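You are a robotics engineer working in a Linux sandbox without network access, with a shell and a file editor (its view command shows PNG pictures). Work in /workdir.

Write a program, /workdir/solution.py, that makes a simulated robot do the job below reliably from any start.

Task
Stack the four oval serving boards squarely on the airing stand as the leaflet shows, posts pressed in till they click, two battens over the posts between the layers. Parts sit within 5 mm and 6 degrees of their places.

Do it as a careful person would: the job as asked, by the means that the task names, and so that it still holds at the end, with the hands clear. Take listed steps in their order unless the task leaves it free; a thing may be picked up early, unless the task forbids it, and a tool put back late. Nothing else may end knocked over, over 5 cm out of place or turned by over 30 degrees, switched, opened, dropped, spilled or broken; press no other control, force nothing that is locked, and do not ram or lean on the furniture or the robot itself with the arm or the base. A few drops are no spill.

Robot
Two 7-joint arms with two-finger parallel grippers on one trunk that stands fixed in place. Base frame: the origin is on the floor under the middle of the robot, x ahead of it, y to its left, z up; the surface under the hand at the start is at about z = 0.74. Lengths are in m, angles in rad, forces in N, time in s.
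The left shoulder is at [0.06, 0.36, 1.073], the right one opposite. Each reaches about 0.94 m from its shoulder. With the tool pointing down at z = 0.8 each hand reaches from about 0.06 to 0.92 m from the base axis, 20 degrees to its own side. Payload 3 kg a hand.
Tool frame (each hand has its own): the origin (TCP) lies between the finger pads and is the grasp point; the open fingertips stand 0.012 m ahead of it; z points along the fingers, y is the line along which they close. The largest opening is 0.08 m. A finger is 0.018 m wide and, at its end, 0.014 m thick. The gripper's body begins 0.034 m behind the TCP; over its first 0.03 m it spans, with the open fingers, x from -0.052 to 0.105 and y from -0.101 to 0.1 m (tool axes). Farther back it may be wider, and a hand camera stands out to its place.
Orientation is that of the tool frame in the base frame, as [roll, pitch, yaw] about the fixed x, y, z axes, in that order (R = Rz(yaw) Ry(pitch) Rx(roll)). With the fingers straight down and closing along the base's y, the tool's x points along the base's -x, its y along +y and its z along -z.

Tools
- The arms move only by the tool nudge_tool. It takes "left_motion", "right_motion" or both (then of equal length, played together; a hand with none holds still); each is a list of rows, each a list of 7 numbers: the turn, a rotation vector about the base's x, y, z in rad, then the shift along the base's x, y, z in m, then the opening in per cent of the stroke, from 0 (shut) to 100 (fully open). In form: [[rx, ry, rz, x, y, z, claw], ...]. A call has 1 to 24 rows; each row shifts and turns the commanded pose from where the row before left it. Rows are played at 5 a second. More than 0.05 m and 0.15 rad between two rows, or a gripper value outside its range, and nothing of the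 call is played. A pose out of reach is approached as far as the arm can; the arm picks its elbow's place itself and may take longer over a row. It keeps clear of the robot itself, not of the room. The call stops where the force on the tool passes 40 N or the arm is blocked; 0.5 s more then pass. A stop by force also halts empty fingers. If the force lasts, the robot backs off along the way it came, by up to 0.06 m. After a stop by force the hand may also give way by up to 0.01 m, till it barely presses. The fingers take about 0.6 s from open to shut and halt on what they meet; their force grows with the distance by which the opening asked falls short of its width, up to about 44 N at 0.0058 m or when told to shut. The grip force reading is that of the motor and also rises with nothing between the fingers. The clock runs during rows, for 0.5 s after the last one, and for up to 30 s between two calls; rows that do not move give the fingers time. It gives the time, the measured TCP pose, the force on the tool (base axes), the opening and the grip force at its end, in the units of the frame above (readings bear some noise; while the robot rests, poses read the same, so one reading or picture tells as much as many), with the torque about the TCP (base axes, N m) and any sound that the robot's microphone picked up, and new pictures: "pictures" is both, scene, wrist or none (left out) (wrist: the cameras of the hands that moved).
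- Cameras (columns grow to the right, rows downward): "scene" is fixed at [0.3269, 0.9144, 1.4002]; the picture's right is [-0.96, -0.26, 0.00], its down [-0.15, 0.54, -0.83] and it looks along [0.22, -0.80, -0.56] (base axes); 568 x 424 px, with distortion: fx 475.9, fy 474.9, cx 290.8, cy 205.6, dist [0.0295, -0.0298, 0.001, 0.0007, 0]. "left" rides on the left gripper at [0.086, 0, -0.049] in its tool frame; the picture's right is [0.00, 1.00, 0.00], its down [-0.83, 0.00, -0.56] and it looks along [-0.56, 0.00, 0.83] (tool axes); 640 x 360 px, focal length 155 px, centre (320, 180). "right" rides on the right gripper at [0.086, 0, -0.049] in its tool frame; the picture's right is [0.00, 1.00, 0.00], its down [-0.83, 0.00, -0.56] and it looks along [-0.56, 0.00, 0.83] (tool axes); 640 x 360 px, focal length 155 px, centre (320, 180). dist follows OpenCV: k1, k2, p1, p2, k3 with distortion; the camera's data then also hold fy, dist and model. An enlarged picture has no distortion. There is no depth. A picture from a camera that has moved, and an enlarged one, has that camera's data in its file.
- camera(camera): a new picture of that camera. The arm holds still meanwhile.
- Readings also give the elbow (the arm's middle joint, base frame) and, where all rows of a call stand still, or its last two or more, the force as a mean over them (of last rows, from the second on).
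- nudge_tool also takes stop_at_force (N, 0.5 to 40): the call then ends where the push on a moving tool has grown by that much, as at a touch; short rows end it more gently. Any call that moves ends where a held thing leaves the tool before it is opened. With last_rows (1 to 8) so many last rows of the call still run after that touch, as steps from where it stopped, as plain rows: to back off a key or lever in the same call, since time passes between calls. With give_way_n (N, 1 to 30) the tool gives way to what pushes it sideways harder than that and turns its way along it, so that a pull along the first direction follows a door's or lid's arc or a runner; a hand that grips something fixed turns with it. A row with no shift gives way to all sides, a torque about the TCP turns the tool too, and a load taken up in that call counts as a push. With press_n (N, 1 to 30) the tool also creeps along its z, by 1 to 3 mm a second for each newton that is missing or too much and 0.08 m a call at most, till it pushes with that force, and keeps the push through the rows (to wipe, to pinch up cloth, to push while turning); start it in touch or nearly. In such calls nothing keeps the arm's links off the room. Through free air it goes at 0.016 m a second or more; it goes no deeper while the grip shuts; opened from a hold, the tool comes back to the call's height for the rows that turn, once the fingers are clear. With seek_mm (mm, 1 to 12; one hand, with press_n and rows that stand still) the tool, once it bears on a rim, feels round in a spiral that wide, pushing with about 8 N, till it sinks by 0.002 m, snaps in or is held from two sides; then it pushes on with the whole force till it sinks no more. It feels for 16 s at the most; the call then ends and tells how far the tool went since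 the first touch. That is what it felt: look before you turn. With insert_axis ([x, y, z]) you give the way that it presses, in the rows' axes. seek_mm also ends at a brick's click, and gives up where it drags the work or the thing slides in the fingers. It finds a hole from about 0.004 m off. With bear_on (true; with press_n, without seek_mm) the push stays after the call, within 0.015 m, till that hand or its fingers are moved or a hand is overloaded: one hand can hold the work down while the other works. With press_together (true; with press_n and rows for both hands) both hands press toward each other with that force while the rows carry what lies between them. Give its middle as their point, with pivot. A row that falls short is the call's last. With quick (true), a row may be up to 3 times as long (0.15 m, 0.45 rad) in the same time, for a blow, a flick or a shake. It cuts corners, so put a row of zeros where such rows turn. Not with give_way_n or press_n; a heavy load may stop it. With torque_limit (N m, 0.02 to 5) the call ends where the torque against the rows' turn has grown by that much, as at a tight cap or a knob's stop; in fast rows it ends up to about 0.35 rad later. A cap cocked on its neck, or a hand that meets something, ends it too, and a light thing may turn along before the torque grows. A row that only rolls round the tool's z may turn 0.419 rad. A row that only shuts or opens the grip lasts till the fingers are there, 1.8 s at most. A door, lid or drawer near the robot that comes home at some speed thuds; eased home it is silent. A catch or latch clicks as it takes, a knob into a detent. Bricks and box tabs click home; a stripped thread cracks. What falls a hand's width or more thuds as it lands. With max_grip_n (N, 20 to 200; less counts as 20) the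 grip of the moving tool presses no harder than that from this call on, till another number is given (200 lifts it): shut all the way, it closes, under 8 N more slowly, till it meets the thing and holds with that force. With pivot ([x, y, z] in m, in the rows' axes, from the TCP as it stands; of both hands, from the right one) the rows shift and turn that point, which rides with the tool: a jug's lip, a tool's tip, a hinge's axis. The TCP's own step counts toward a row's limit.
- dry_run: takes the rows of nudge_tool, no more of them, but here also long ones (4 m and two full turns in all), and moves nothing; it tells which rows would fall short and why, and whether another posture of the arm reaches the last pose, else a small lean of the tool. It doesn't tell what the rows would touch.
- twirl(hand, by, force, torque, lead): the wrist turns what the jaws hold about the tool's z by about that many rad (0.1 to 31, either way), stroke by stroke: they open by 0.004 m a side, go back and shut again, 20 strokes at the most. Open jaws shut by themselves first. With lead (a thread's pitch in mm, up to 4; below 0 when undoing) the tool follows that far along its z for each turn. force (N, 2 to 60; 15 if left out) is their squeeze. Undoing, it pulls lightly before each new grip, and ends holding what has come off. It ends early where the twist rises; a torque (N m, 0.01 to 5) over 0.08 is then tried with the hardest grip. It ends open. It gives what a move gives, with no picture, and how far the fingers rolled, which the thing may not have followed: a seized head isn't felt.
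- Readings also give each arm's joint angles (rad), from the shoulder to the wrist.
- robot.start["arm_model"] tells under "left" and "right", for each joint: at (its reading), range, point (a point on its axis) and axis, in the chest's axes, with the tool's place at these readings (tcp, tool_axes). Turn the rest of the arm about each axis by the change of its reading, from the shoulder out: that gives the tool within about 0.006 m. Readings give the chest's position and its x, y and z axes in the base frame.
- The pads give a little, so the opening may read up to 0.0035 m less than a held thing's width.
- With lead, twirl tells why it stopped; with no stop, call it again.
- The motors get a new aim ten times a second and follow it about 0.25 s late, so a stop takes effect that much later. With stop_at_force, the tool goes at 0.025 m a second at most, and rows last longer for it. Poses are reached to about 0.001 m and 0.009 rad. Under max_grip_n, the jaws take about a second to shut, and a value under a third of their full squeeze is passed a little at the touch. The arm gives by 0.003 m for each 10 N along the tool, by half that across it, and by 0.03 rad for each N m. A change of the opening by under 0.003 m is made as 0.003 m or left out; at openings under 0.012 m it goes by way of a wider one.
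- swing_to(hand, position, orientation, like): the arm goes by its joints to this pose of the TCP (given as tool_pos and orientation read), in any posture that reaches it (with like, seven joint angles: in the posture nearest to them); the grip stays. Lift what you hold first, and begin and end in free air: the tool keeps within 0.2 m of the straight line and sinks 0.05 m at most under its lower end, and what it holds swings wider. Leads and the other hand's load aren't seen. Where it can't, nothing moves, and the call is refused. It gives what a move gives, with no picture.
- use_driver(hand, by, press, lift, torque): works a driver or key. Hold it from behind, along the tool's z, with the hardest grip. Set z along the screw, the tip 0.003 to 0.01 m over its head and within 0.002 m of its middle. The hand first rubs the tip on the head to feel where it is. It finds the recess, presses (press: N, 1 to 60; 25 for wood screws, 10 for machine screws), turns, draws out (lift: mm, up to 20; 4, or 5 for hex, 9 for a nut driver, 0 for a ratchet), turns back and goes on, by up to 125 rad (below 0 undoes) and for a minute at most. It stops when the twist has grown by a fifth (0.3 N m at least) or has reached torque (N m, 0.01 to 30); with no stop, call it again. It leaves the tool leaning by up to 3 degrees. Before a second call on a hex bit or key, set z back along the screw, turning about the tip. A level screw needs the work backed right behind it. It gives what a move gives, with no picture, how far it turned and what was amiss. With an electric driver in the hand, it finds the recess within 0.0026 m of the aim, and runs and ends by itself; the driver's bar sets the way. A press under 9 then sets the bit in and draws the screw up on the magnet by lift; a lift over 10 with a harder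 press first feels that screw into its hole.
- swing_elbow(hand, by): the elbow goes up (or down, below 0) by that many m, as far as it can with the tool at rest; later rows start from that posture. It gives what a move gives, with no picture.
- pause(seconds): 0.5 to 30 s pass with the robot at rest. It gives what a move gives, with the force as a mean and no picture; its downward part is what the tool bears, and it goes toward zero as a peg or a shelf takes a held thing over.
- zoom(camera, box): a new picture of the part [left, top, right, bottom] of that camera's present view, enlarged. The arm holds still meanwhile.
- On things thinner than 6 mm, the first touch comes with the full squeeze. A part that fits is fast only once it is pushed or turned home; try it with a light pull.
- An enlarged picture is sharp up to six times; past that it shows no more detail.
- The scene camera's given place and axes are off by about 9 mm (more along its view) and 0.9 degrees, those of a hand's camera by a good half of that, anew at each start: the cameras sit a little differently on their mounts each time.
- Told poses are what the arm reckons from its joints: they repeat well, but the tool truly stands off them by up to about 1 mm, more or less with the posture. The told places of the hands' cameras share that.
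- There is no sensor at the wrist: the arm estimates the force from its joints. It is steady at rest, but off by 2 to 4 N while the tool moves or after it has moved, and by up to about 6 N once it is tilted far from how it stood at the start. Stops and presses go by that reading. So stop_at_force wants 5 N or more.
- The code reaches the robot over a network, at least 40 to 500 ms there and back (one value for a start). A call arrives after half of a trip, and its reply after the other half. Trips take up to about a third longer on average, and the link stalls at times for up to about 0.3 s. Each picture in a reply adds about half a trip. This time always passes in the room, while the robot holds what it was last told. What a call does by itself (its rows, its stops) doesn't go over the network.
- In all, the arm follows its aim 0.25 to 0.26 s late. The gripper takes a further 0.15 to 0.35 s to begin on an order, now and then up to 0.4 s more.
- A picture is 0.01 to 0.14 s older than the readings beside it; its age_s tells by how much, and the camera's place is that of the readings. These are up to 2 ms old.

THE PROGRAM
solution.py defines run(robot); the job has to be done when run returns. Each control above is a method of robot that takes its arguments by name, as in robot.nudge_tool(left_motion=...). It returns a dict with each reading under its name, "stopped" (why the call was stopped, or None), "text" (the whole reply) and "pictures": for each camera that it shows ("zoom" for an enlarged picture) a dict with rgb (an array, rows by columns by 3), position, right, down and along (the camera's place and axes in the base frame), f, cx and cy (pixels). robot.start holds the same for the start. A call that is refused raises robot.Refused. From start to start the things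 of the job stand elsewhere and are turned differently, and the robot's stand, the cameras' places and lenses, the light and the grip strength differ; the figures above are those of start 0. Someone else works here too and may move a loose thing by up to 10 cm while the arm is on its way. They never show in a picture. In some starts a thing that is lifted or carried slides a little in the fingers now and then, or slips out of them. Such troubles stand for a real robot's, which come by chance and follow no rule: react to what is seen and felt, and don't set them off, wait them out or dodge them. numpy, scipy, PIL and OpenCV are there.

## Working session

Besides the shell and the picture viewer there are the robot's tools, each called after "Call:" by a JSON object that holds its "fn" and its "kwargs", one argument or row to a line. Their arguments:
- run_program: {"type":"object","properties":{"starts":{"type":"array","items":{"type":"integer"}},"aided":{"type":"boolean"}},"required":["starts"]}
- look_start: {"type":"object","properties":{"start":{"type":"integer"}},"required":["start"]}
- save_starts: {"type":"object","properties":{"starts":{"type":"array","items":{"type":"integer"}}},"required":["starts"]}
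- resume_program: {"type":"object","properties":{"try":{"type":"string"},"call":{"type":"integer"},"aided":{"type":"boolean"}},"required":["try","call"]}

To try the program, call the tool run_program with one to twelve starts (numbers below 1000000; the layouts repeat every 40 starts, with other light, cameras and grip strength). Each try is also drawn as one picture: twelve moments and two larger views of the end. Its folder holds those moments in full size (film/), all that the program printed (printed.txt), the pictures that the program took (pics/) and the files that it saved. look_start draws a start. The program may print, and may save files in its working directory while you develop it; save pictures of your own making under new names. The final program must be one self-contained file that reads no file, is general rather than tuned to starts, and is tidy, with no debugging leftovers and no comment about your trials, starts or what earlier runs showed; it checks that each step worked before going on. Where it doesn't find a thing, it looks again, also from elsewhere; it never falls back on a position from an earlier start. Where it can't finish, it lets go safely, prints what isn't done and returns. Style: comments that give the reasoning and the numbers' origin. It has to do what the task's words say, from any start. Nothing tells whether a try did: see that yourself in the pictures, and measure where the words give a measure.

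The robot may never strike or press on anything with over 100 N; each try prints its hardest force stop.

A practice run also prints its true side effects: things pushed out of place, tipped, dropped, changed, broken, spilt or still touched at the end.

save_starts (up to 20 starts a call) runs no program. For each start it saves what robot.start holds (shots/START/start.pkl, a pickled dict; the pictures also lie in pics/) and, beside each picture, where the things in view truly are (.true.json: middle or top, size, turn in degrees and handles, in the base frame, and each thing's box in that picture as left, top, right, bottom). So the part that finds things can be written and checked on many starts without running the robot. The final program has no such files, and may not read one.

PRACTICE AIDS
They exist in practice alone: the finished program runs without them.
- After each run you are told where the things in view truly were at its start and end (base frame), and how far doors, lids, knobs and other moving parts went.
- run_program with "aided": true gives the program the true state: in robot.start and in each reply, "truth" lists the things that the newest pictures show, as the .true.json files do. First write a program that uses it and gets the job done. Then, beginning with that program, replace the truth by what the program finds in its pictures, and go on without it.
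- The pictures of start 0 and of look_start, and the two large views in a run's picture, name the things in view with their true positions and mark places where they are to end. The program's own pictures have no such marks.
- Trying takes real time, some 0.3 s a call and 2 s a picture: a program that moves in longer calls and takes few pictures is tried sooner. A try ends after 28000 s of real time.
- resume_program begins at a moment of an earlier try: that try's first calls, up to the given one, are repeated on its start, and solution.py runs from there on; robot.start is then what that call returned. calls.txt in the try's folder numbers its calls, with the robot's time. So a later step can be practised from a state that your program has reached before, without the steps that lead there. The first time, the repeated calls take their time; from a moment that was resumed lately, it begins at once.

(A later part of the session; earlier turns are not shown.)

```bash
cd /workdir && cat dev/p1_base.py dev/p2_arm.py
```

```text
"""Stack four serving boards on the airing stand: four posts, then boards with two battens between.

The left hand presses the posts in and lays the boards; either hand threads the battens. Things are
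found in the hand cameras' pictures by fitting their known shapes, and looked at again just before
they are touched, since they may have been moved or may have slid in the fingers.
"""
from functools import cached_property, partial
from itertools import combinations, count, permutations, product

import cv2
import numpy as np
from numpy.lib.stride_tricks import sliding_window_view
from scipy.optimize import least_squares
from scipy.spatial.transform import Rotation

# ----------------------------------------------------------------------------
# Sizes of the kit in metres, measured in calibrated close-up pictures.
# Stand frame: origin on the table under its middle, x along the boards, y along the rails.
# ----------------------------------------------------------------------------
TABLE, TABLE_EDGE = 0.74, 0.3
RAIL_TOP = 0.042
HOLE_X, HOLE_Y = 0.085, 0.0865
CORNERS = np.array([[-1, -1], [1, -1], [-1, 1], [1, 1]]) * [HOLE_X, HOLE_Y]
SOCKET_D, BATTEN_HOLE_D = 0.0108, 0.0158
POST_R, POST_LEN, PEG_LEN = 0.007, 0.159, 0.015
POST_TOP = TABLE + RAIL_TOP - PEG_LEN + POST_LEN        # the top of a post that has clicked home
BATTEN = np.array([0.208, 0.026, 0.020])
BOARD = np.array([0.320, 0.154, 0.018])
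RACK_MIDDLE = TABLE + 0.092                             # the middle of a board on edge in the rack
RACK_PITCH = 0.058
LAYERS = 4
FALLEN = 40                                             # degrees; a post cannot lean further in the holder
UP = np.array([0.0, 0.0, 1.0])


def level(layer):
    """Height above the table of the underside of a layer's board (the lowest is layer 0)."""
    return RAIL_TOP + layer * (BOARD[2] + BATTEN[2])


class Trouble(Exception):
    """A step could not be done."""


class BadGrip(Trouble):
    """The part no longer lies in the fingers as it was taken; it has to be put back and taken anew."""


# ----------------------------------------------------------------------------
# Poses: 4 x 4 matrices. Angles given to these helpers are in degrees.
# ----------------------------------------------------------------------------
inv = np.linalg.inv
norm = np.linalg.norm


def shift(x=0.0, y=0.0, z=0.0):
    T = np.eye(4)
    T[:3, 3] = x, y, z
    return T


def turn(axis, degrees):
    T = np.eye(4)
    T[:3, :3] = Rotation.from_euler(axis, degrees, degrees=True).as_matrix()
    return T


def flat(x, y, yaw, z=TABLE):
    """The pose of a thing that lies level."""
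    return shift(x, y, z) @ turn("z", yaw)


def twist(v):
    """A pose from three shifts and a rotation vector."""
    T = shift(*v[:3])
    T[:3, :3] = Rotation.from_rotvec(v[3:6]).as_matrix()
    return T


def apply(T, points):
    return np.asarray(points, float) @ T[:3, :3].T + T[:3, 3]


def direction(v):
    return np.degrees(np.arctan2(v[1], v[0]))


def tilt(T):
    return np.degrees(np.arccos(np.clip(T[2, 2], -1, 1)))


def wrap(angle, period=360.0):
    return (angle + period / 2) % period - period / 2


def between(A, B):
    """Rotation vector and shift, in base axes, that lead from pose A to pose B."""
    return Rotation.from_matrix(B[:3, :3] @ A[:3, :3].T).as_rotvec(), B[:3, 3] - A[:3, 3]


def apart(A, B):
    return norm(B[:3, 3] - A[:3, 3])


def at_height(T, z):
    return shift(z=z - T[2, 3]) @ T


def swivel(T, degrees):
    """The pose, turned about the vertical through its origin."""
    return shift(*T[:3, 3]) @ turn("z", degrees) @ shift(*-T[:3, 3]) @ T


def hand_down(point, heading=0.0, lean=0.0):
    """Fingers down. At heading 0 the camera is on the robot's side and the jaws close along y.
    A positive lean (about the closing line) lowers the camera and points the fingers away from it."""
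    return shift(*point) @ turn("z", heading) @ np.diag([-1.0, 1, -1, 1]) @ turn("y", -lean)


def heading_of(T):
    return direction(T[:2, 1]) - 90


def box(x, y, z):
    return np.array([[a, b, c] for a in x for b in y for c in z], float)


def around(point, radius, below=0.0, above=0.0):
    return np.asarray(point) + box((-radius, radius), (-radius, radius), (-below, above))


# ----------------------------------------------------------------------------
# The arms
# ----------------------------------------------------------------------------
STROKE = 0.08
CRUISE = 0.99       # an empty hand, or one with a batten, passes 4 cm over the posts
HIGH = 1.09         # a post or a board hangs 0.14 m under the grasp point


class Arm:
    """One arm with its gripper. Rows are relative to the commanded pose, so that is tracked as aim."""

    def __init__(self, robot, side, readings):
        self.robot, self.side, self.readings = robot, side, readings
        self.sign = 1 if side == "left" else -1
        self.shoulder = np.array([0.06, 0.36 * self.sign, 1.073])
        self.aim = self.pose
        self.gap = min(self.opening, STROKE)
        self.heard = ""

    @property
    def pose(self):
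        T = shift(*self.readings[self.side + "_tool_pos"])
        T[:3, :3] = Rotation.from_euler("xyz", self.readings[self.side + "_orientation"]).as_matrix()
        return T

    @property
    def opening(self):
        return self.readings[self.side + "_opening"]

    @property
    def joints(self):
        return list(self.readings[self.side + "_joint angles"])

    def holds(self, width):
        """The pads give, so the opening may read up to 3.5 mm under a held thing's width."""
        return width - 0.004 < self.opening < width + 0.003

    # What the arm can reach

    def bearing(self, point):
        return direction(np.asarray(point)[:2] - self.shoulder[:2])

    def slack(self, T):
        """How far the arm is from being stretched. From the arm's model: the last joint lies 0.21 m
        behind the grasp point and 0.088 m beside the wrist, which gets 0.719 m from the shoulder."""
        way = T[:3, 3] - 0.21 * T[:3, 2] - self.shoulder
        along = way @ T[:3, 2]
        return 0.719 - np.hypot(along, norm(way - along * T[:3, 2]) - 0.088)

    def outside(self, T, gap):
        """Points on the outside of the hand and on the underside of the wrist, a ball of about 75 mm radius."""
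        behind = T[:3, 3] - 0.21 * T[:3, 2]
        inward = np.cross(T[:3, 2], np.cross(self.shoulder - behind, T[:3, 2]))
        wrist = np.vstack([ring(0.075 * np.sin(angle), -0.075 * np.cos(angle)) for angle in (0.3, 0.8, 1.3)])
        return np.vstack([apply(T, hand_points(gap)), wrist + behind + 0.088 * inward / norm(inward)])

    def roll(self, T):
        """About the last joint's angle for a hand that points down; it runs from -209 to 119 degrees."""
        return wrap(self.sign * (heading_of(T) - self.bearing(T[:3, 3])) + 45) - 45

    def can_take(self, *poses):
        return all(self.slack(T) > 0.004 and -196 < self.roll(T) < 108 for T in poses)

    def within_reach(self, T):
        """The pose, drawn level toward the shoulder if it is too far."""
        inward = np.append(self.shoulder[:2] - T[:2, 3], 0)
        for _ in range(60):
            if self.slack(T) < 0.004:
                T = shift(*0.004 * inward / norm(inward)) @ T
        return T

    # Moving

    def play(self, rows, **options):
        try:
            reply = self.robot.nudge_tool(**{self.side + "_motion": rows}, **options)
        except self.robot.Refused:
            raise Trouble(f"the {self.side} arm refuses a move") from None
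        self.readings.update(reply)
        self.heard += " ".join(line for line in reply["text"].splitlines() if line.startswith("heard"))
        return reply

    def rows(self, goals, step, gaps=None):
        """Rows along straight lines through the goals; a row turns 3 rad for each metre it may go."""
        rows, last, gap = [], self.aim, self.gap
        for k, goal in enumerate(goals):
            spin, way = between(last, goal)
            parts = int(max(1, np.ceil(max(norm(way), norm(spin) / 3) / step)))
            new_gap = gap if gaps is None else gaps[k]
            for width in np.linspace(gap, new_gap, parts + 1)[1:]:
                rows.append([float(v) for v in (*spin / parts, *way / parts, np.clip(100 * width / STROKE, 0, 100))])
            last, gap = goal, new_gap
        return rows

    def run(self, goals, step, gaps=None, **options):
        """Go through the goals; tells whether the arm got to the end."""
        rows = self.rows(goals, step, gaps)
        for first in range(0, len(rows), 24):
            part = rows[first:first + 24]
            reply = self.play(part, **options)
            self.gap = part[-1][6] * STROKE / 100
            if reply["stopped"] or "out of reach" in reply["text"]:
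                self.aim = self.pose
                return False
        self.aim = goals[-1]
        return True

    def move(self, *goals, step=0.04, gaps=None):
        """A move through free air, where the force reads under 10 N even with a board in the hand. The
        arm settles within 3 mm of its aim; more means that a stop has reset the aim, and is made up."""
        for _ in range(3):
            if not self.run(goals, step, gaps) or norm(self.readings[self.side + "_ft_force"]) > 14:
                raise Trouble(f"the {self.side} arm was stopped on its way")
            spin, way = between(self.pose, self.aim)
            if norm(way) < 0.0035 and norm(spin) < 0.02:
                return
            goals, gaps, self.aim = goals[-1:], None, self.pose

    def feel(self, goal, force=7, step=0.002):
        """Move slowly till something is in the way; returns the distance left. The force reading
        wanders by 2 to 4 N in motion, so a stop counts only when a fresh start gains nothing."""
        left = apart(self.pose, goal)
        while not self.run([goal], step, stop_at_force=force):
            before, left = left, apart(self.pose, goal)
            if left < 0.002 or before - left < 0.002:
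                return left
        return 0.0

    def trim(self, local, target):
        """Bring a point of the tool frame over a target. The joints move in steps of about 1 mm at
        the tool, so the corrections are damped and half a millimetre has to do."""
        for gain in (1.0, 0.7, 0.5, 0.4):
            miss = target - apply(self.pose, local)
            if norm(miss[:2]) < 0.0005 and abs(miss[2]) < 0.0012:
                return
            self.move(shift(*gain * miss) @ self.aim)

    def grip(self, gap):
        self.gap = gap
        self.play([[0.0] * 6 + [100 * gap / STROKE]] * 2)

    def route(self, goal, height):
        """Waypoints up to a height and across to over the goal, the hand turning the way its joint allows."""
        first, last = (self.within_reach(at_height(T, max(height, T[2, 3]))) for T in (self.aim, goal))
        by = self.sign * (self.roll(last) - self.roll(first)) + self.bearing(last[:3, 3]) - self.bearing(first[:3, 3])
        rest = Rotation.from_matrix((inv(swivel(first, by)) @ last)[:3, :3]).as_rotvec()
        way = last[:3, 3] - first[:3, 3]
        parts = np.linspace(0, 1, 2 + int(abs(by) / 30))      # the wrist strays 2 mm at most between them
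        return [self.within_reach(shift(*t * way) @ swivel(first, t * by) @ twist([0, 0, 0, *t * rest])) for t in parts]

    def travel(self, goal, height=CRUISE, gap=None, step=0.045):
        if abs(self.joints[2]) > 1.5:       # the shoulder's joints wind up against each other over many moves
            self.park()
        way = self.route(goal, height) + [goal]
        self.move(*way, step=step, gaps=None if gap is None else [self.gap] + [gap] * (len(way) - 1))

    def rise(self, height):
        self.move(self.within_reach(at_height(self.aim, max(height, self.aim[2, 3]))))

    def swing(self, goal, posture):
        """Go by the joints, to the posture nearest the given one; tells whether the arm found a way."""
        try:
            reply = self.robot.swing_to(hand=self.side, position=goal[:3, 3].tolist(), like=posture,
                                        orientation=Rotation.from_matrix(goal[:3, :3]).as_euler("xyz").tolist())
        except self.robot.Refused:
            return False
        self.readings.update(reply)
        self.aim = self.pose if reply["stopped"] else goal
        if reply["stopped"]:
            raise Trouble(f"the {self.side} arm was stopped in a swing")
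        return True

    def park(self):
        """Near its own shoulder, clear of all that the other arm does. This also brings the elbow
        back up, which wanders inward over many straight moves."""
        goal = hand_down([0.38, 0.48 * self.sign, 1.12])
        if apart(self.aim, goal) > 0.01:
            if self.aim[2, 3] < CRUISE - 0.005:
                self.move(at_height(self.aim, CRUISE))
            self.rise(HIGH)
            if not self.swing(goal, [-0.3, -0.7, 0, 2.6, 0, 1.3, -0.3]):
                self.move(*self.route(goal, HIGH))


def hand_points(gap):
    """Points on the outside of the hand, in the tool frame, as far as it comes near things."""
    fingers = [box((-0.009, 0, 0.009), s * (gap / 2 + np.array(y)), z) for s in (-1, 1)
               for y, z in (((0, 0.014), (0.012, -0.011)), ((0.026,), (-0.025,)))]
    body = box((-0.03, 0, 0.029), np.linspace(-0.1, 0.1, 21), (-0.034, -0.06, -0.09))
    lump = box((-0.04, -0.052), (-0.0175, 0, 0.0175), (-0.046, -0.086))
    stalk = [box((x,), (-0.008, 0, 0.008), (z,)) for x, z in np.linspace((0.03, -0.09), (0.094, -0.048), 17)]
    camera = [box((x,), (-0.016, 0, 0.016), (z,)) for x, z in ((0.094, -0.048), (0.103, -0.06), (0.112, -0.073))]
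    wrist = [ring(r, z) for r, z in ((0.045, -0.107), (0.048, -0.15), (0.065, -0.2), (0.065, -0.26))]
    return np.vstack([*fingers, body, lump, *stalk, *camera, *wrist])


def ring(radius, z):
    angles = np.linspace(0, 2 * np.pi, 24, endpoint=False)
    return np.column_stack([radius * np.cos(angles), radius * np.sin(angles), np.full(24, z)])


def clearance(points, obstacles):
    """The least distance from points to obstacles: (level pose, half length, half width, top)."""
    least = 1.0
    for pose, half_x, half_y, top in obstacles:
        beyond = np.column_stack([np.abs(apply(inv(pose), points)[:, :2]) - [half_x, half_y], points[:, 2] - top])
        least = min(least, (norm(np.maximum(beyond, 0), axis=1) + np.minimum(beyond.max(1), 0)).min())
    return least
```

```bash
cd /workdir && cat dev/p3_eye.py dev/p4_fit.py
```

```text
# ----------------------------------------------------------------------------
# The hand cameras
# ----------------------------------------------------------------------------
def camera_pose(picture):
    T = shift(*picture["position"])
    T[:3, :3] = Rotation.from_matrix(np.column_stack([picture[k] for k in ("right", "down", "along")])).as_matrix()
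    return T


class View:
    """A picture with its pinhole camera; pixel k has its middle at coordinate k."""

    def __init__(self, picture, eye):
        self.rgb = np.asarray(picture["rgb"])
        self.f, self.size = picture["f"], np.array(self.rgb.shape[1::-1])
        self.centre = np.array([picture["cx"], picture["cy"]]) - 0.5
        self.told = camera_pose(picture)
        self.pose = self.told @ twist(eye.mount_error)
        self.tool = self.told @ inv(eye.mount)
        self.fingers = placed(self.tool, finger_shape(eye.arm.opening))
        self.grey = eye.grey

    def project(self, points):
        local = (np.asarray(points, float) - self.pose[:3, 3]) @ self.pose[:3, :3]
        return self.centre + self.f * local[..., :2] / np.maximum(local[..., 2:], 1e-3)

    def depth(self, points):
        return (points - self.pose[:3, 3]) @ self.pose[:3, 2]

    def shows(self, points):
        pixels = self.project(points)
        return np.all((pixels > 5) & (pixels < self.size - 6), axis=-1)

    def sample(self, image, points, outside=0):
        """Values of an image at points in space (a 2-D array of them)."""
        return cv2.remap(image, self.project(points).astype(np.float32), None, cv2.INTER_LINEAR, borderValue=outside)

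    @cached_property
    def balanced(self):
        """The picture in units of the table's grey, which takes out brightness and colour cast."""
        return cv2.GaussianBlur(self.rgb.astype(np.float32), (0, 0), 0.7) / self.grey

    @cached_property
    def tones(self):
        """For each colour of the kit an image that is higher on it than on what lies round it."""
        r, g, b = cv2.split(self.balanced)
        redder = np.maximum(0.68 * r - g, 0)        # than pale wood, as the boards are
        pale = r + 0.5 * g - 1.5 * b - 4 * redder
        return {"pale": pale, "blue": 2.5 * (b - r), "dark": 0.6 * r - g - 0.6 * b,
                "peg": np.maximum(pale, 0)}         # blind to the edge between a black socket and its blue rail


def level_grid(frame, half_x, half_y, cell):
    """Points on the xy plane of a frame, rows along its y and columns along its x."""
    x, y = np.meshgrid(np.arange(-half_x, half_x + cell / 2, cell), np.arange(-half_y, half_y + cell / 2, cell))
    return apply(frame, np.stack([x, y, 0 * x], -1))


class Eye:
    """The camera of one hand, with what has been learnt about its mount and its colours."""

    def __init__(self, arm, picture):
        self.arm = arm
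        self.mount = inv(arm.pose) @ camera_pose(picture)
        self.mount_error = np.zeros(6)
        self.grey = np.ones(3, np.float32)
        self.f, self.centre = picture["f"], np.array([picture["cx"], picture["cy"]])
        self.size = np.array(np.shape(picture["rgb"])[1::-1])

    def look(self, points=None):
        """A picture; enlarged on the given points, if any."""
        robot, side = self.arm.robot, self.arm.side
        if points is not None:
            local = apply(inv(self.arm.pose @ self.mount @ twist(self.mount_error)), np.reshape(points, (-1, 3)))
            pixels = np.clip(self.centre + self.f * local[:, :2] / np.maximum(local[:, 2:], 0.01), 0, self.size)
            low, high = pixels.min(0), pixels.max(0)
            part = max(((high - low) / self.size).max(), 1 / 6)      # six times is the sharpest
            if part < 0.9:
                corner = np.clip((low + high - part * self.size) / 2, 0, (1 - part) * self.size)
                area = [float(v) for v in (*corner, *(corner + part * self.size - 1e-6))]
                return View(robot.zoom(camera=side, box=area)["pictures"]["zoom"], self)
        return View(robot.camera(camera=side)["pictures"][side], self)

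    def aimed(self, target, heading, lean, distance):
        """The hand's pose that has the target 15 degrees above the picture's middle, clear of the
        fingers. The camera looks 34 degrees off the fingers, so a lean of -19 looks straight down."""
        T = hand_down([0, 0, 0], heading, lean)
        camera = T @ self.mount @ turn("x", 15)
        return shift(*(target - camera[:3, 3] - distance * camera[:3, 2])) @ T

    def go_over(self, target, height):
        """Bring the camera over a target, looking straight down, with whatever heading reaches best."""
        poses = [self.aimed(target, self.arm.bearing(target) + self.arm.sign * by, -19, height) for by in (70, 0, -70, -150)]
        self.arm.travel(self.arm.within_reach(next((T for T in poses if self.arm.can_take(T)), poses[-1])))

    def learn_grey(self, view):
        """The table's colour is the median of the near-neutral colours on the work area."""
        area = level_grid(flat(0.56, view.pose[1, 3], 0), 0.24, 0.4, 0.005)
        values = view.sample(view.rgb.astype(np.float32), area).reshape(-1, 3)
        values = values[(values.min(1) > 20) & (values.max(1) < 1.4 * values.min(1))]
        if len(values):
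            self.grey = view.grey = np.median(values, 0).astype(np.float32)

    def calibrate(self, things, holes, kind):
        """Learn how the camera sits on its mount (it is off by about 5 mm and 0.5 degrees). Seen from all
        sides, the holes of some things have to come out at the same places and as far apart as they are."""
        target = np.mean([apply(pose, holes) for pose in things[:4]], (0, 1))
        sightings = []
        for by, lean in ((80, 0), (80, 30), (0, 30), (0, 5), (-80, 0), (-80, 30)):
            pose = self.aimed(target, self.arm.bearing(target) + self.arm.sign * by, lean, 0.28 + lean / 500)
            if self.arm.can_take(pose):
                self.arm.travel(pose)
                view = self.look(around(target, 0.11))
                seen = np.reshape(round_holes(view, *kind), (-1, 3))
                sightings.append((view.told, apply(inv(view.pose), seen)))
        error, agreeing = fit_mount(sightings, things, holes, self.mount_error)
        if agreeing < 14:
            raise Trouble(f"the {self.arm.side} camera sees too few holes to be calibrated on")
        self.mount_error = error


def fit_mount(sightings, things, holes, start):
    """The mount error that fits the sightings (told camera pose, rays to holes), and how many rays agree
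    with it. The things' places are fitted too, and the arm's error of about 0.7 mm in each view."""
    height = apply(things[0], holes)[0, 2]
    spread = np.r_[[0.006] * 3, [0.007] * 3, [0.02, 0.02, 0.1] * len(things), [0.0007] * 3 * len(sightings)]

    def misses(p):
        moves, slips = np.split(p[6:].reshape(-1, 3), [len(things)])
        model = np.vstack([apply(pose @ twist([x, y, 0, 0, 0, yaw]), holes) for pose, (x, y, yaw) in zip(things, moves)])
        seen = [np.zeros((0, 3))]
        for (told, rays), slip in zip(sightings, slips):
            camera = shift(*slip) @ told @ twist(p[:6])
            way = rays @ camera[:3, :3].T
            seen.append(camera[:3, 3] + way * (height - camera[2, 3]) / way[:, 2:])
        return (np.vstack(seen)[:, None] - model)[..., :2]

    p = np.r_[start, np.zeros(len(spread) - 6)]
    for near, tolerance in ((0.022, 0.001), (0.004, 0.0003)):
        pairs = norm(misses(p), axis=2) < near
        p = least_squares(lambda q: np.r_[misses(q)[pairs].ravel() / tolerance, q / spread], p, loss="soft_l1", x_scale=1e-3).x
    return p[:6], np.sum(norm(misses(p), axis=2) < 0.0007)


# ----------------------------------------------------------------------------
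# Shapes, as lists of (convex point set, colour), and fitting their outlines to pictures
# ----------------------------------------------------------------------------
def placed(T, shape):
    return [(apply(T, points), colour) for points, colour in shape]


def hiders(shape):
    return [(points, None) for points, _ in shape]


def board_shape():
    """Origin in its middle, z toward the large face. Three lobes each way; the underside is undercut."""
    lobes = [[(0, 77), (35, 76.4), (70, 74), (100, 68.8), (112, 61.4)],
             [(112, 61.4), (122, 60.2), (136.4, 53.4), (143.6, 42.4), (146.4, 30)],
             [(146.4, 30), (154, 25.6), (159, 14), (160, 0)]]
    profile = [(2, 9), (0, 7), (0, 2.5), (4, -4), (11, -9)]     # inset and height, mm
    return [(np.array([[sx * x * (1 - inset / 160), sy * y * (1 - inset / 77), z] for x, y in lobe
                       for inset, z in profile for sx in (-1, 1) for sy in (-1, 1)]) / 1000, "dark")
            for lobe in lobes]


def post_shape(start):
    """The part of a post from this far above the end of its peg, where its origin is."""
    return [(np.vstack([ring(POST_R, start), ring(POST_R, POST_LEN - 0.01), ring(0.0035, POST_LEN)]), "pale")]


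POST_SHAPE = [(np.vstack([ring(0.005, 0), ring(0.005, PEG_LEN)]), "peg"), (post_shape(PEG_LEN)[0][0], "peg")]
BOARD_SHAPE = board_shape()
BATTEN_SHAPE = [(box(*np.outer(BATTEN, (-0.5, 0.5))), "pale")]
STAND_SHAPE = [(box((-0.11, 0.11), (-0.105, 0.105), (0, 0.02)), "blue"),
               (box((-0.1, -0.07), (-0.105, 0.105), (0.02, RAIL_TOP)), "blue"),
               (box((0.07, 0.1), (-0.105, 0.105), (0.02, RAIL_TOP)), "blue")]


def finger_shape(opening):
    """The fingers and the palm in the tool frame, as things that hide others."""
    shape = [(box((-0.03, 0.028), (-0.1, 0.1), (-0.036, -0.04)), None)]
    for s in (-1, 1):
        a = s * opening / 2
        shape.append((box((-0.011, 0.011), (a - s * 0.002, a + s * 0.016), (-0.011, 0.013)), None))
        shape.append((np.vstack([box((-0.012, 0.012), (a + s * 0.005, a + s * 0.017), (-0.008,)),
                                 box((-0.013, 0.013), (a + s * 0.008, a + s * 0.028), (-0.024, -0.036))]), None))
    return shape


def outline(view, shape, spacing=5.0):
    """Points on the visible outline of a shape (later parts lie in front), their outward
    directions in the picture, and their colours. Parts of colour None only hide others."""
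    labels = np.full(view.rgb.shape[:2], -1, np.int32)
    points, normals, owners = [np.zeros((0, 3))], [np.zeros((0, 2))], [np.zeros(0, int)]
    for index, (corners, colour) in enumerate(shape):
        corners = corners[view.depth(corners) > 0.008]
        if len(corners) < 4:
            continue
        pixels, depth = view.project(corners), view.depth(corners)
        hull = cv2.convexHull(pixels.astype(np.float32), returnPoints=False)[:, 0]
        cv2.fillConvexPoly(labels, np.round(pixels[hull] * 8).astype(np.int32), index, shift=3)
        if colour is None:
            continue
        a, b = hull, np.roll(hull, -1)
        sides = pixels[b] - pixels[a]
        ends = np.cumsum(norm(sides, axis=1))
        along = np.arange(spacing / 2, ends[-1], spacing)
        k = np.searchsorted(ends, along)
        length = norm(sides[k], axis=1)
        part = 1 - (ends[k] - along) / length
        part = part * depth[a[k]] / (part * depth[a[k]] + (1 - part) * depth[b[k]])     # undo the perspective
        points.append(corners[a[k]] + part[:, None] * (corners[b[k]] - corners[a[k]]))
        normals.append(sides[k][:, ::-1] * [1, -1] / length[:, None])
        owners.append(np.full(len(k), index))
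    points, normals, owners = np.vstack(points), np.vstack(normals), np.concatenate(owners)
    inside = view.shows(points)
    points, normals, owners, pixels = points[inside], normals[inside], owners[inside], view.project(points[inside])
    colours = np.array([str(colour) for _, colour in shape] + [""])
    inner, outer = (labels[tuple(np.round(pixels + d * normals).astype(int).T[::-1])] for d in (-2, 2.5))
    seen = (colours[inner] == colours[owners]) & (colours[outer] != colours[owners]) & (outer < owners)
    return points[seen], normals[seen], colours[owners[seen]]


def tone_falls(view, pixels, across, colours):
    """How far the tone of each row's colour falls from pixels - across to pixels + across."""
    fall = np.zeros(pixels.shape[:2], np.float32)
    for colour in set(colours):
        mine = colours == colour
        inner, outer = (cv2.remap(view.tones[colour], (pixels[mine] + s * across[mine, None]).astype(np.float32), None,
                                  cv2.INTER_LINEAR, borderMode=cv2.BORDER_REPLICATE) for s in (-1, 1))
        fall[mine] = inner - outer
    return fall


def edges_near(view, points, normals, colours, reach):
    """For each outline point: the offset in pixels of the best edge within reach (m), and its strength."""
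    span = np.maximum(2.0, reach * view.f / view.depth(points))[:, None]
    steps = np.linspace(-1, 1, 41)
    offsets = span * steps
    pixels = view.project(points)[:, None] + offsets[..., None] * normals[:, None]
    fall = tone_falls(view, pixels, np.maximum(1.0, span / 20) * normals, colours)
    best = (np.minimum(fall, 0.25) * (1 - 0.4 * steps ** 2) + 0.1 * fall).argmax(1)
    near = np.abs(offsets - offsets[np.arange(len(best)), best, None]) <= np.maximum(2.0, span / 10)
    peak = (fall * near).max(1)
    weight = (np.maximum(fall - 0.7 * peak[:, None], 0) + 1e-12) * near
    return (weight * offsets).sum(1) / weight.sum(1), peak


def fit_shape(views, shape, guess, spread, reaches, in_front=()):
    """Fit a shape's outline to the edges in the views, searched within each of the reaches (m) in
    turn. spread tells how far its pose may be off the guess: three shifts (m) and three turns (rad)
    in its own axes. Returns the pose and the share of the outline that lies on an edge."""
    spread = np.array(spread, float)
    free = np.diag(spread)[spread > 0]
    p, share = np.zeros(len(free)), 0.0
    for reach in reaches:
        T, matches, total = guess @ twist(p @ free), [], 0
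        for view in views:
            points, normals, colours = outline(view, placed(T, shape) + hiders(in_front) + view.fingers)
            if len(points) == 0:
                continue
            offsets, strength = edges_near(view, points, normals, colours, reach)
            total += len(points)
            points, normals, offsets = (values[strength > 0.05] for values in (points, normals, offsets))
            matches.append((view, apply(inv(T), points), normals * view.depth(points)[:, None] / view.f,
                            view.project(points) + offsets[:, None] * normals))
        if sum(len(match[1]) for match in matches) < 10:
            return guess, 0.0

        def misses(q):
            pose = guess @ twist(q @ free)
            return np.concatenate([np.sum((view.project(apply(pose, local)) - seen) * across, 1)
                                   for view, local, across, seen in matches])

        # Reweighted least squares: edges that belong to other things lose their say. Neighbouring
        # points err alike, so the whole outline counts as 30 measurements.
        tolerance = reach / 4
        for _ in range(4):
            miss = misses(p)
            weight = 1 / (1 + (miss / tolerance) ** 2) / tolerance ** 2 * 30 / len(miss)
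            J = np.column_stack([(misses(p + 1e-3 * d) - miss) / 1e-3 for d in np.eye(len(p))])
            p = p - np.linalg.solve(J.T @ (weight[:, None] * J) + np.eye(len(p)), J.T @ (weight * miss) + p)
        share = np.sum(np.abs(misses(p)) < max(2 * tolerance, 0.0006)) / total
    return guess @ twist(p @ free), share


def search_shape(view, shape, guess):
    """The level pose within 12 cm and 40 degrees of the guess where the outline shows best."""
    points, normals, colours = outline(view, placed(guess, shape) + view.fingers, spacing=12.0)
    if len(points) == 0:
        return guess
    local, across = apply(inv(guess), points), normals * 0.004 * view.f / view.depth(points)[:, None]
    shifts = level_grid(np.eye(4), 0.12, 0.12, 0.004).reshape(-1, 3)
    best, most = guess, 0.0
    for yaw in np.arange(-40, 41, 2.5):
        T = guess @ turn("z", yaw)
        falls = tone_falls(view, view.project(apply(T, local)[:, None] + shifts), across, colours)
        scores = np.clip(falls, -0.2, 0.2).mean(0)
        if scores.max() > most:
            best, most = shift(*shifts[scores.argmax()]) @ T, scores.max()
    return best
```

```bash
cd /workdir && cat dev/p5_find.py
```

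```text
# ----------------------------------------------------------------------------
# Finding things. Colours are in units of the table's grey.
# ----------------------------------------------------------------------------
def is_blue(colour):
    return (colour[..., 2] > 1.12 * colour[..., 0]) & (colour[..., 2] > 0.25)


def is_pale_wood(colour):
    return (colour[..., 0] > 1.3 * colour[..., 2]) & (colour[..., 1] > 0.68 * colour[..., 0]) & (colour[..., 0] > 0.6)


# Kinds of hole: the height of the rim, the diameter and the material round it.
SOCKET = TABLE + RAIL_TOP, SOCKET_D, is_blue
BATTEN_HOLE = TABLE + BATTEN[2], BATTEN_HOLE_D, is_pale_wood
SOCKETS = np.column_stack([CORNERS, [RAIL_TOP] * 4])
BATTEN_HOLES = box((-HOLE_Y, HOLE_Y), (0,), (BATTEN[2] / 2,))


def peaks(score, floor, size):
    """Indices of the local maxima above a floor, the highest first."""
    score = score.astype(np.float32)
    found = np.argwhere((score > floor) & (score == cv2.dilate(score, np.ones((size, size), np.uint8))))
    return [tuple(index) for index in found[np.argsort(-score[tuple(found.T)])]]


def dark_spots(view, z, diameter, is_material):
    """Middles of round dark spots of this diameter in a material whose top is at height z."""
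    grid = level_grid(flat(0.58, view.pose[1, 3], 0, z), 0.38, 0.42, diameter / 8)
    image = view.sample(view.balanced, grid)
    radius = np.hypot(*np.mgrid[-7:8, -7:8])
    disc, rim = (np.float32(m) / m.sum() for m in (radius < 3, (radius > 4.7) & (radius < 6.3)))
    beside = cv2.filter2D(image, -1, rim)
    light = image.sum(2)
    # Against the dimmest part of the rim, so that edges and corners give nothing.
    dimmest = cv2.erode(cv2.GaussianBlur(light, (0, 0), 0.8), np.uint8(rim > 0))
    depth = (dimmest - cv2.filter2D(light, -1, disc)) / (beside.sum(2) + 0.05) * is_material(beside)
    return [grid[index] for index in peaks(depth, 0.12, 9)[:40]]


def hole_middle(view, guess, diameter):
    """The middle of a level round hole near the guess, from its rim; None if there is no such rim."""
    light = view.balanced.sum(2)
    out = ring(1, 0)
    middle = np.array(guess, float)
    for reach in (0.6, 0.4, 0.25):
        radii = diameter / 2 * np.linspace(1 - reach, 1 + reach, 61)
        profiles = view.sample(light, middle + out[:, None] * radii[:, None])
        rise = np.maximum(np.gradient(cv2.GaussianBlur(profiles, (7, 1), 0), axis=1), 0)
        rise = np.maximum(rise - 0.6 * rise.max(1, keepdims=True), 0) + 1e-9
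        rim = rise @ radii / rise.sum(1)
        fit = least_squares(lambda p: out[:, :2] @ p[:2] + p[2] - rim, [0, 0, diameter / 2], loss="cauchy", f_scale=2e-4)
        middle[:2] += fit.x[:2]
    round_enough = np.percentile(np.abs(fit.fun), 70) < 0.0005 and abs(2 * fit.x[2] / diameter - 1) < 0.15
    return middle if round_enough else None


def round_holes(view, z, diameter, is_material):
    middles = [hole_middle(view, spot, diameter) for spot in dark_spots(view, z, diameter, is_material)]
    return [middle for middle in middles if middle is not None]


def find_stand(view):
    """The empty stand, from its square of sockets; the outline then tells which way the rails run.
    Its height is left free in that fit, for the camera may not be calibrated yet."""
    spots = np.array(dark_spots(view, *SOCKET))
    best, most = None, 0.4
    for a, b in permutations(spots, 2):
        side = np.cross(UP, b - a)
        if abs(norm(side) - HOLE_X - HOLE_Y) < 0.012 and all(
                norm(spots - corner - side, axis=1).min() < 0.012 for corner in (a, b)):
            guess = flat(*(a + b + side)[:2] / 2, direction(b - a))
            pose, share = fit_shape([view], STAND_SHAPE, guess, [0.003, 0.003, 0.006, 0, 0, 0.03], [0.008, 0.005, 0.003])
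            if share > most:
                best, most = at_height(pose, TABLE), share
    return best


def wood_mask(view):
    """Pale wood, also on a post's shaded side."""
    r, g, b = cv2.split(view.balanced)
    return np.uint8((r > 1.3 * b) & (g > 0.66 * r) & (r > 0.3))


def find_posts(views, middle, fixed):
    """Posts near a place, besides the fixed ones, whether they stand, lean or lie. A point of a post's axis
    is well inside pale wood in every view; in two at least that wood is thin and belongs to no other post."""
    grid = level_grid(flat(*middle[:2], 0), 0.26, 0.26, 0.004)
    grid = np.vstack([grid + z * UP for z in np.arange(POST_R, 0.19, 0.004)])
    inside, thin = True, []
    for view in views:
        to_edge = cv2.distanceTransform(wood_mask(view), cv2.DIST_L2, 5)
        size = 1 + 2 * round(POST_R * view.f / 0.3)
        thickness = cv2.dilate(to_edge, cv2.getStructuringElement(cv2.MORPH_ELLIPSE, (size, size)))
        scale = np.maximum(view.depth(grid), 0.01) / view.f
        inside &= view.sample(to_edge, grid, outside=1e9) * scale > 0.004
        thin.append(view.sample(thickness, grid, outside=1e9) * scale < 0.009)
    points, thin = grid[inside], np.array(thin)[:, inside]
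    posts = list(fixed)
    for _ in range(12):
        for pose, (k, view) in product(posts, enumerate(views)):
            hull = cv2.convexHull(view.project(apply(pose, post_shape(0)[0][0])).astype(np.float32))
            covered = cv2.fillConvexPoly(np.zeros(view.rgb.shape[:2], np.uint8), np.int32(hull), 1)
            thin[k] &= covered[tuple(np.clip(view.project(points), 0, view.size - 1).astype(int).T[::-1])] == 0
        points, thin = points[thin.sum(0) >= 2], thin[:, thin.sum(0) >= 2]
        if len(points) < 12:
            break
        near = longest_row(points)
        pose = post_through(views, points[near])
        points, thin = points[~near], thin[:, ~near]
        if pose is not None:
            posts.append(pose)
    return posts[len(fixed):]


def longest_row(points):
    """Which of the points lie along the line, a post long at most, that they cover most of."""
    pairs = points[np.random.default_rng(0).integers(len(points), size=(1500, 2))]
    best, most = np.ones(len(points), bool), 0
    for a, b in pairs[np.abs(norm(pairs[:, 1] - pairs[:, 0], axis=1) - 0.09) < 0.06]:
        along = (points - (a + b) / 2) @ (b - a) / norm(b - a)
        aside = norm(np.cross(points - a, b - a), axis=1) / norm(b - a)
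        covered = len(np.unique(np.round(along[(aside < 0.003) & (np.abs(along) < POST_LEN / 2)] / 0.005)))
        if covered > most:
            best, most = (aside < 0.006) & (np.abs(along) < 0.12), covered
    return best


def post_through(views, points):
    """The post along a row of points, or None. The width of the wood along the row tells where it ends
    and which end is the peg; a post that stands has its peg down, maybe hidden in the holder."""
    middle = points.mean(0)
    axis = np.linalg.svd(points - middle, full_matrices=False)[2][0]
    heights = np.arange(-0.016, POST_LEN + 0.016, 0.002)
    profile = np.interp(heights, [0, PEG_LEN, PEG_LEN + 0.001, POST_LEN - 0.01, POST_LEN], [0.01, 0.01, 0.014, 0.014, 0.007], 0, 0)
    options = []
    for way in (way for way in (axis, -axis) if way[2] > -0.5):
        line, widths = middle + np.arange(-0.2, 0.2, 0.002)[:, None] * way, []
        for view in views:
            across = np.cross(way, middle - view.pose[:3, 3])
            strip = line[:, None] + np.linspace(-0.011, 0.011, 45)[:, None] * across / norm(across)
            widths.append(0.022 * view.sample(np.float32(wood_mask(view)), strip, outside=1).mean(1))
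        misses = np.abs(sliding_window_view(np.minimum(np.min(widths, 0), 0.014), len(profile)) - profile)
        misses = misses[:, heights > (0.03 if way[2] > 0.5 else -1)].mean(1)
        options.append((misses.min(), line[misses.argmin()] - heights[0] * way, way))
    miss, foot, way = min(options, key=lambda option: option[0])
    guess = shift(*foot) @ turn("z", direction(way)) @ turn("y", 90 - direction([norm(way[:2]), way[2]]))
    pose, share = fit_post(views, guess, [0.006, 0.006, 0.004, 0.05, 0.05, 0])
    axis = post_axis(pose)
    rays = [axis[5] - view.pose[:3, 3] for view in views if view.shows(axis).all()]
    from_the_side = sum(norm(np.cross(ray, pose[:3, 2])) > 0.45 * norm(ray) for ray in rays)
    if miss > 0.002 or share < 0.44 or from_the_side < 2 or not TABLE - 0.004 < axis[:, 2].min() < TABLE + RAIL_TOP + 0.015:
        return None
    return flat(*axis[-1, :2], 0, axis[0, 2]) if tilt(pose) < 1.5 else pose     # the fit is good to a degree


def post_axis(post):
    return apply(post, np.outer(np.linspace(0, POST_LEN, 11), UP))


def fit_post(views, guess, spread):
    """Of a post that stands, only the upper part shows against the table."""
    shape = placed(shift(z=-0.1), POST_SHAPE if tilt(guess) > FALLEN else post_shape(0.04))
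    pose, share = fit_shape(views, shape, guess @ shift(z=0.1), spread, [0.006, 0.004, 0.002, 0.0015])
    return pose @ shift(z=-0.1), share


def find_battens(view):
    """Battens that lie on the table, the nearest first: pairs of holes with pale wood between them."""
    spots = dark_spots(view, *BATTEN_HOLE)
    battens = []
    for a, b in combinations(spots, 2):
        if abs(norm(b - a) - 2 * HOLE_Y) < 0.008:
            guess = flat(*(a + b)[:2] / 2, direction(b - a), TABLE + BATTEN[2] / 2)
            strip = level_grid(guess @ shift(z=BATTEN[2] / 2), 0.07, 0.007, 0.007)
            if is_pale_wood(view.sample(view.balanced, strip)).mean() > 0.9:
                pose, share = fit_batten(view, guess)
                if share > 0.35:
                    battens.append(pose)
    return sorted(battens, key=lambda pose: pose[0, 3])


def fit_batten(view, guess):
    return fit_shape([view], BATTEN_SHAPE, guess, [0.003, 0.003, 0, 0, 0, 0.03], [0.005, 0.0025, 0.0015])


def room_behind(view, batten):
    """How far the leaflet's white foot is from a batten's middle line, on the side away from the robot."""
    away = flat(*batten[:2, 3], wrap(direction(batten[:2, 1]), 180))
    colours = view.sample(view.balanced, level_grid(away, 0.12, 0.06, 0.002))
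    neutral = (colours[..., 0] < 1.2 * colours[..., 2]) & (colours[..., 2] > 0.3)
    if not neutral[:, :60].any():
        return 0.12
    white = neutral & (colours[..., 2] > 1.35 * np.median(colours[:, :60, 2][neutral[:, :60]]))
    beyond = np.nonzero(white[:, 68:].mean(0) > 0.25)[0]
    return 0.016 + 0.002 * beyond[0] if len(beyond) > 2 else 0.12


def on_edge(x, y, yaw):
    """A board in the rack: its y is up, and its large face looks to the right of the yaw."""
    return flat(x, y, yaw, RACK_MIDDLE) @ turn("x", 90)


def find_boards(views):
    """Boards on edge in the rack, the nearest first. A board's middle plane is dark wood in every
    view, and the air beside it and beyond its ends is not."""
    cell, reach = 0.003, 64
    grid = level_grid(flat(0.64, 0.42, 0, RACK_MIDDLE), 0.42, 0.42, cell)
    slices = []
    for height, half in ((0.068, 0.07), (0.05, 0.125), (0.02, 0.148)):
        darkness = [view.sample(view.tones["dark"], grid + height * UP, outside=-1) for view in views]
        slices.append((np.clip((np.min(darkness, 0) + 0.55) / 0.25, 0, 1), half))
    y, x = np.mgrid[-reach:reach + 1, -reach:reach + 1] * cell
    yaws, scores = np.arange(-180, 0, 2.0), []
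    for yaw in np.radians(yaws):
        along, across = np.abs(x * np.cos(yaw) + y * np.sin(yaw)), np.abs(y * np.cos(yaw) - x * np.sin(yaw))
        score = 0
        for dark, half in slices:
            wood = (along < half) & (across < 0.004)
            sides = (along < half) & (np.abs(across - RACK_PITCH / 2) < 0.004)
            ends = (np.abs(along - 0.18) < 0.01) & (across < 0.004)
            score += cv2.filter2D(dark, -1, np.float32(wood / wood.sum() - 0.4 * sides / sides.sum() - 0.2 * ends / ends.sum()))
        scores.append(score / len(slices))
    boards = []
    for index in peaks(np.max(scores, 0) * (grid[..., 0] > TABLE_EDGE + 0.03), 0.55, 7)[:16]:
        guess = on_edge(*grid[index][:2], yaws[np.argmax([score[index] for score in scores])])
        # The boards stand in one row, side by side with the one that shows best.
        offsets = [inv(other) @ guess for other in boards]
        if all(d[0, 0] > 0.98 and abs(d[0, 3]) < 0.08 and 0.04 < abs(d[2, 3]) < LAYERS * RACK_PITCH for d in offsets):
            boards.append(guess)
    return sorted(boards, key=lambda pose: pose[0, 3])


def fit_board_on_edge(view, guess):
    """From above a board is a dark stripe, whose long sides tell little about where it ends. So the
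    sides are fitted first, then the place along them is searched at which both ends show."""
    spread = [0.003, 0, 0.006, 0.005, 0.05, 0]
    pose, _ = fit_shape([view], BOARD_SHAPE, guess, spread, [0.02, 0.014, 0.007])

    def ends_show(T):
        points, normals, colours = outline(view, placed(T, BOARD_SHAPE) + view.fingers, spacing=1.0)
        way = view.project(points + 0.001 * T[:3, 0]) - view.project(points)
        facing, pixels = np.sum(normals * way, 1) / norm(way, axis=1), view.project(points)[:, None]
        return sum(np.clip(tone_falls(view, pixels[end], width * normals[end], colours[end]), -0.3, 0.3).mean()
                   for end in (facing > 0.7, facing < -0.7) for width in (2, 5) if end.any())

    pose = max((pose @ shift(x=x) for x in np.arange(-0.07, 0.07, 0.002)), key=ends_show)
    return fit_shape([view], BOARD_SHAPE, pose, [0.01, *spread[1:]], [0.007, 0.005, 0.003, 0.002])
```

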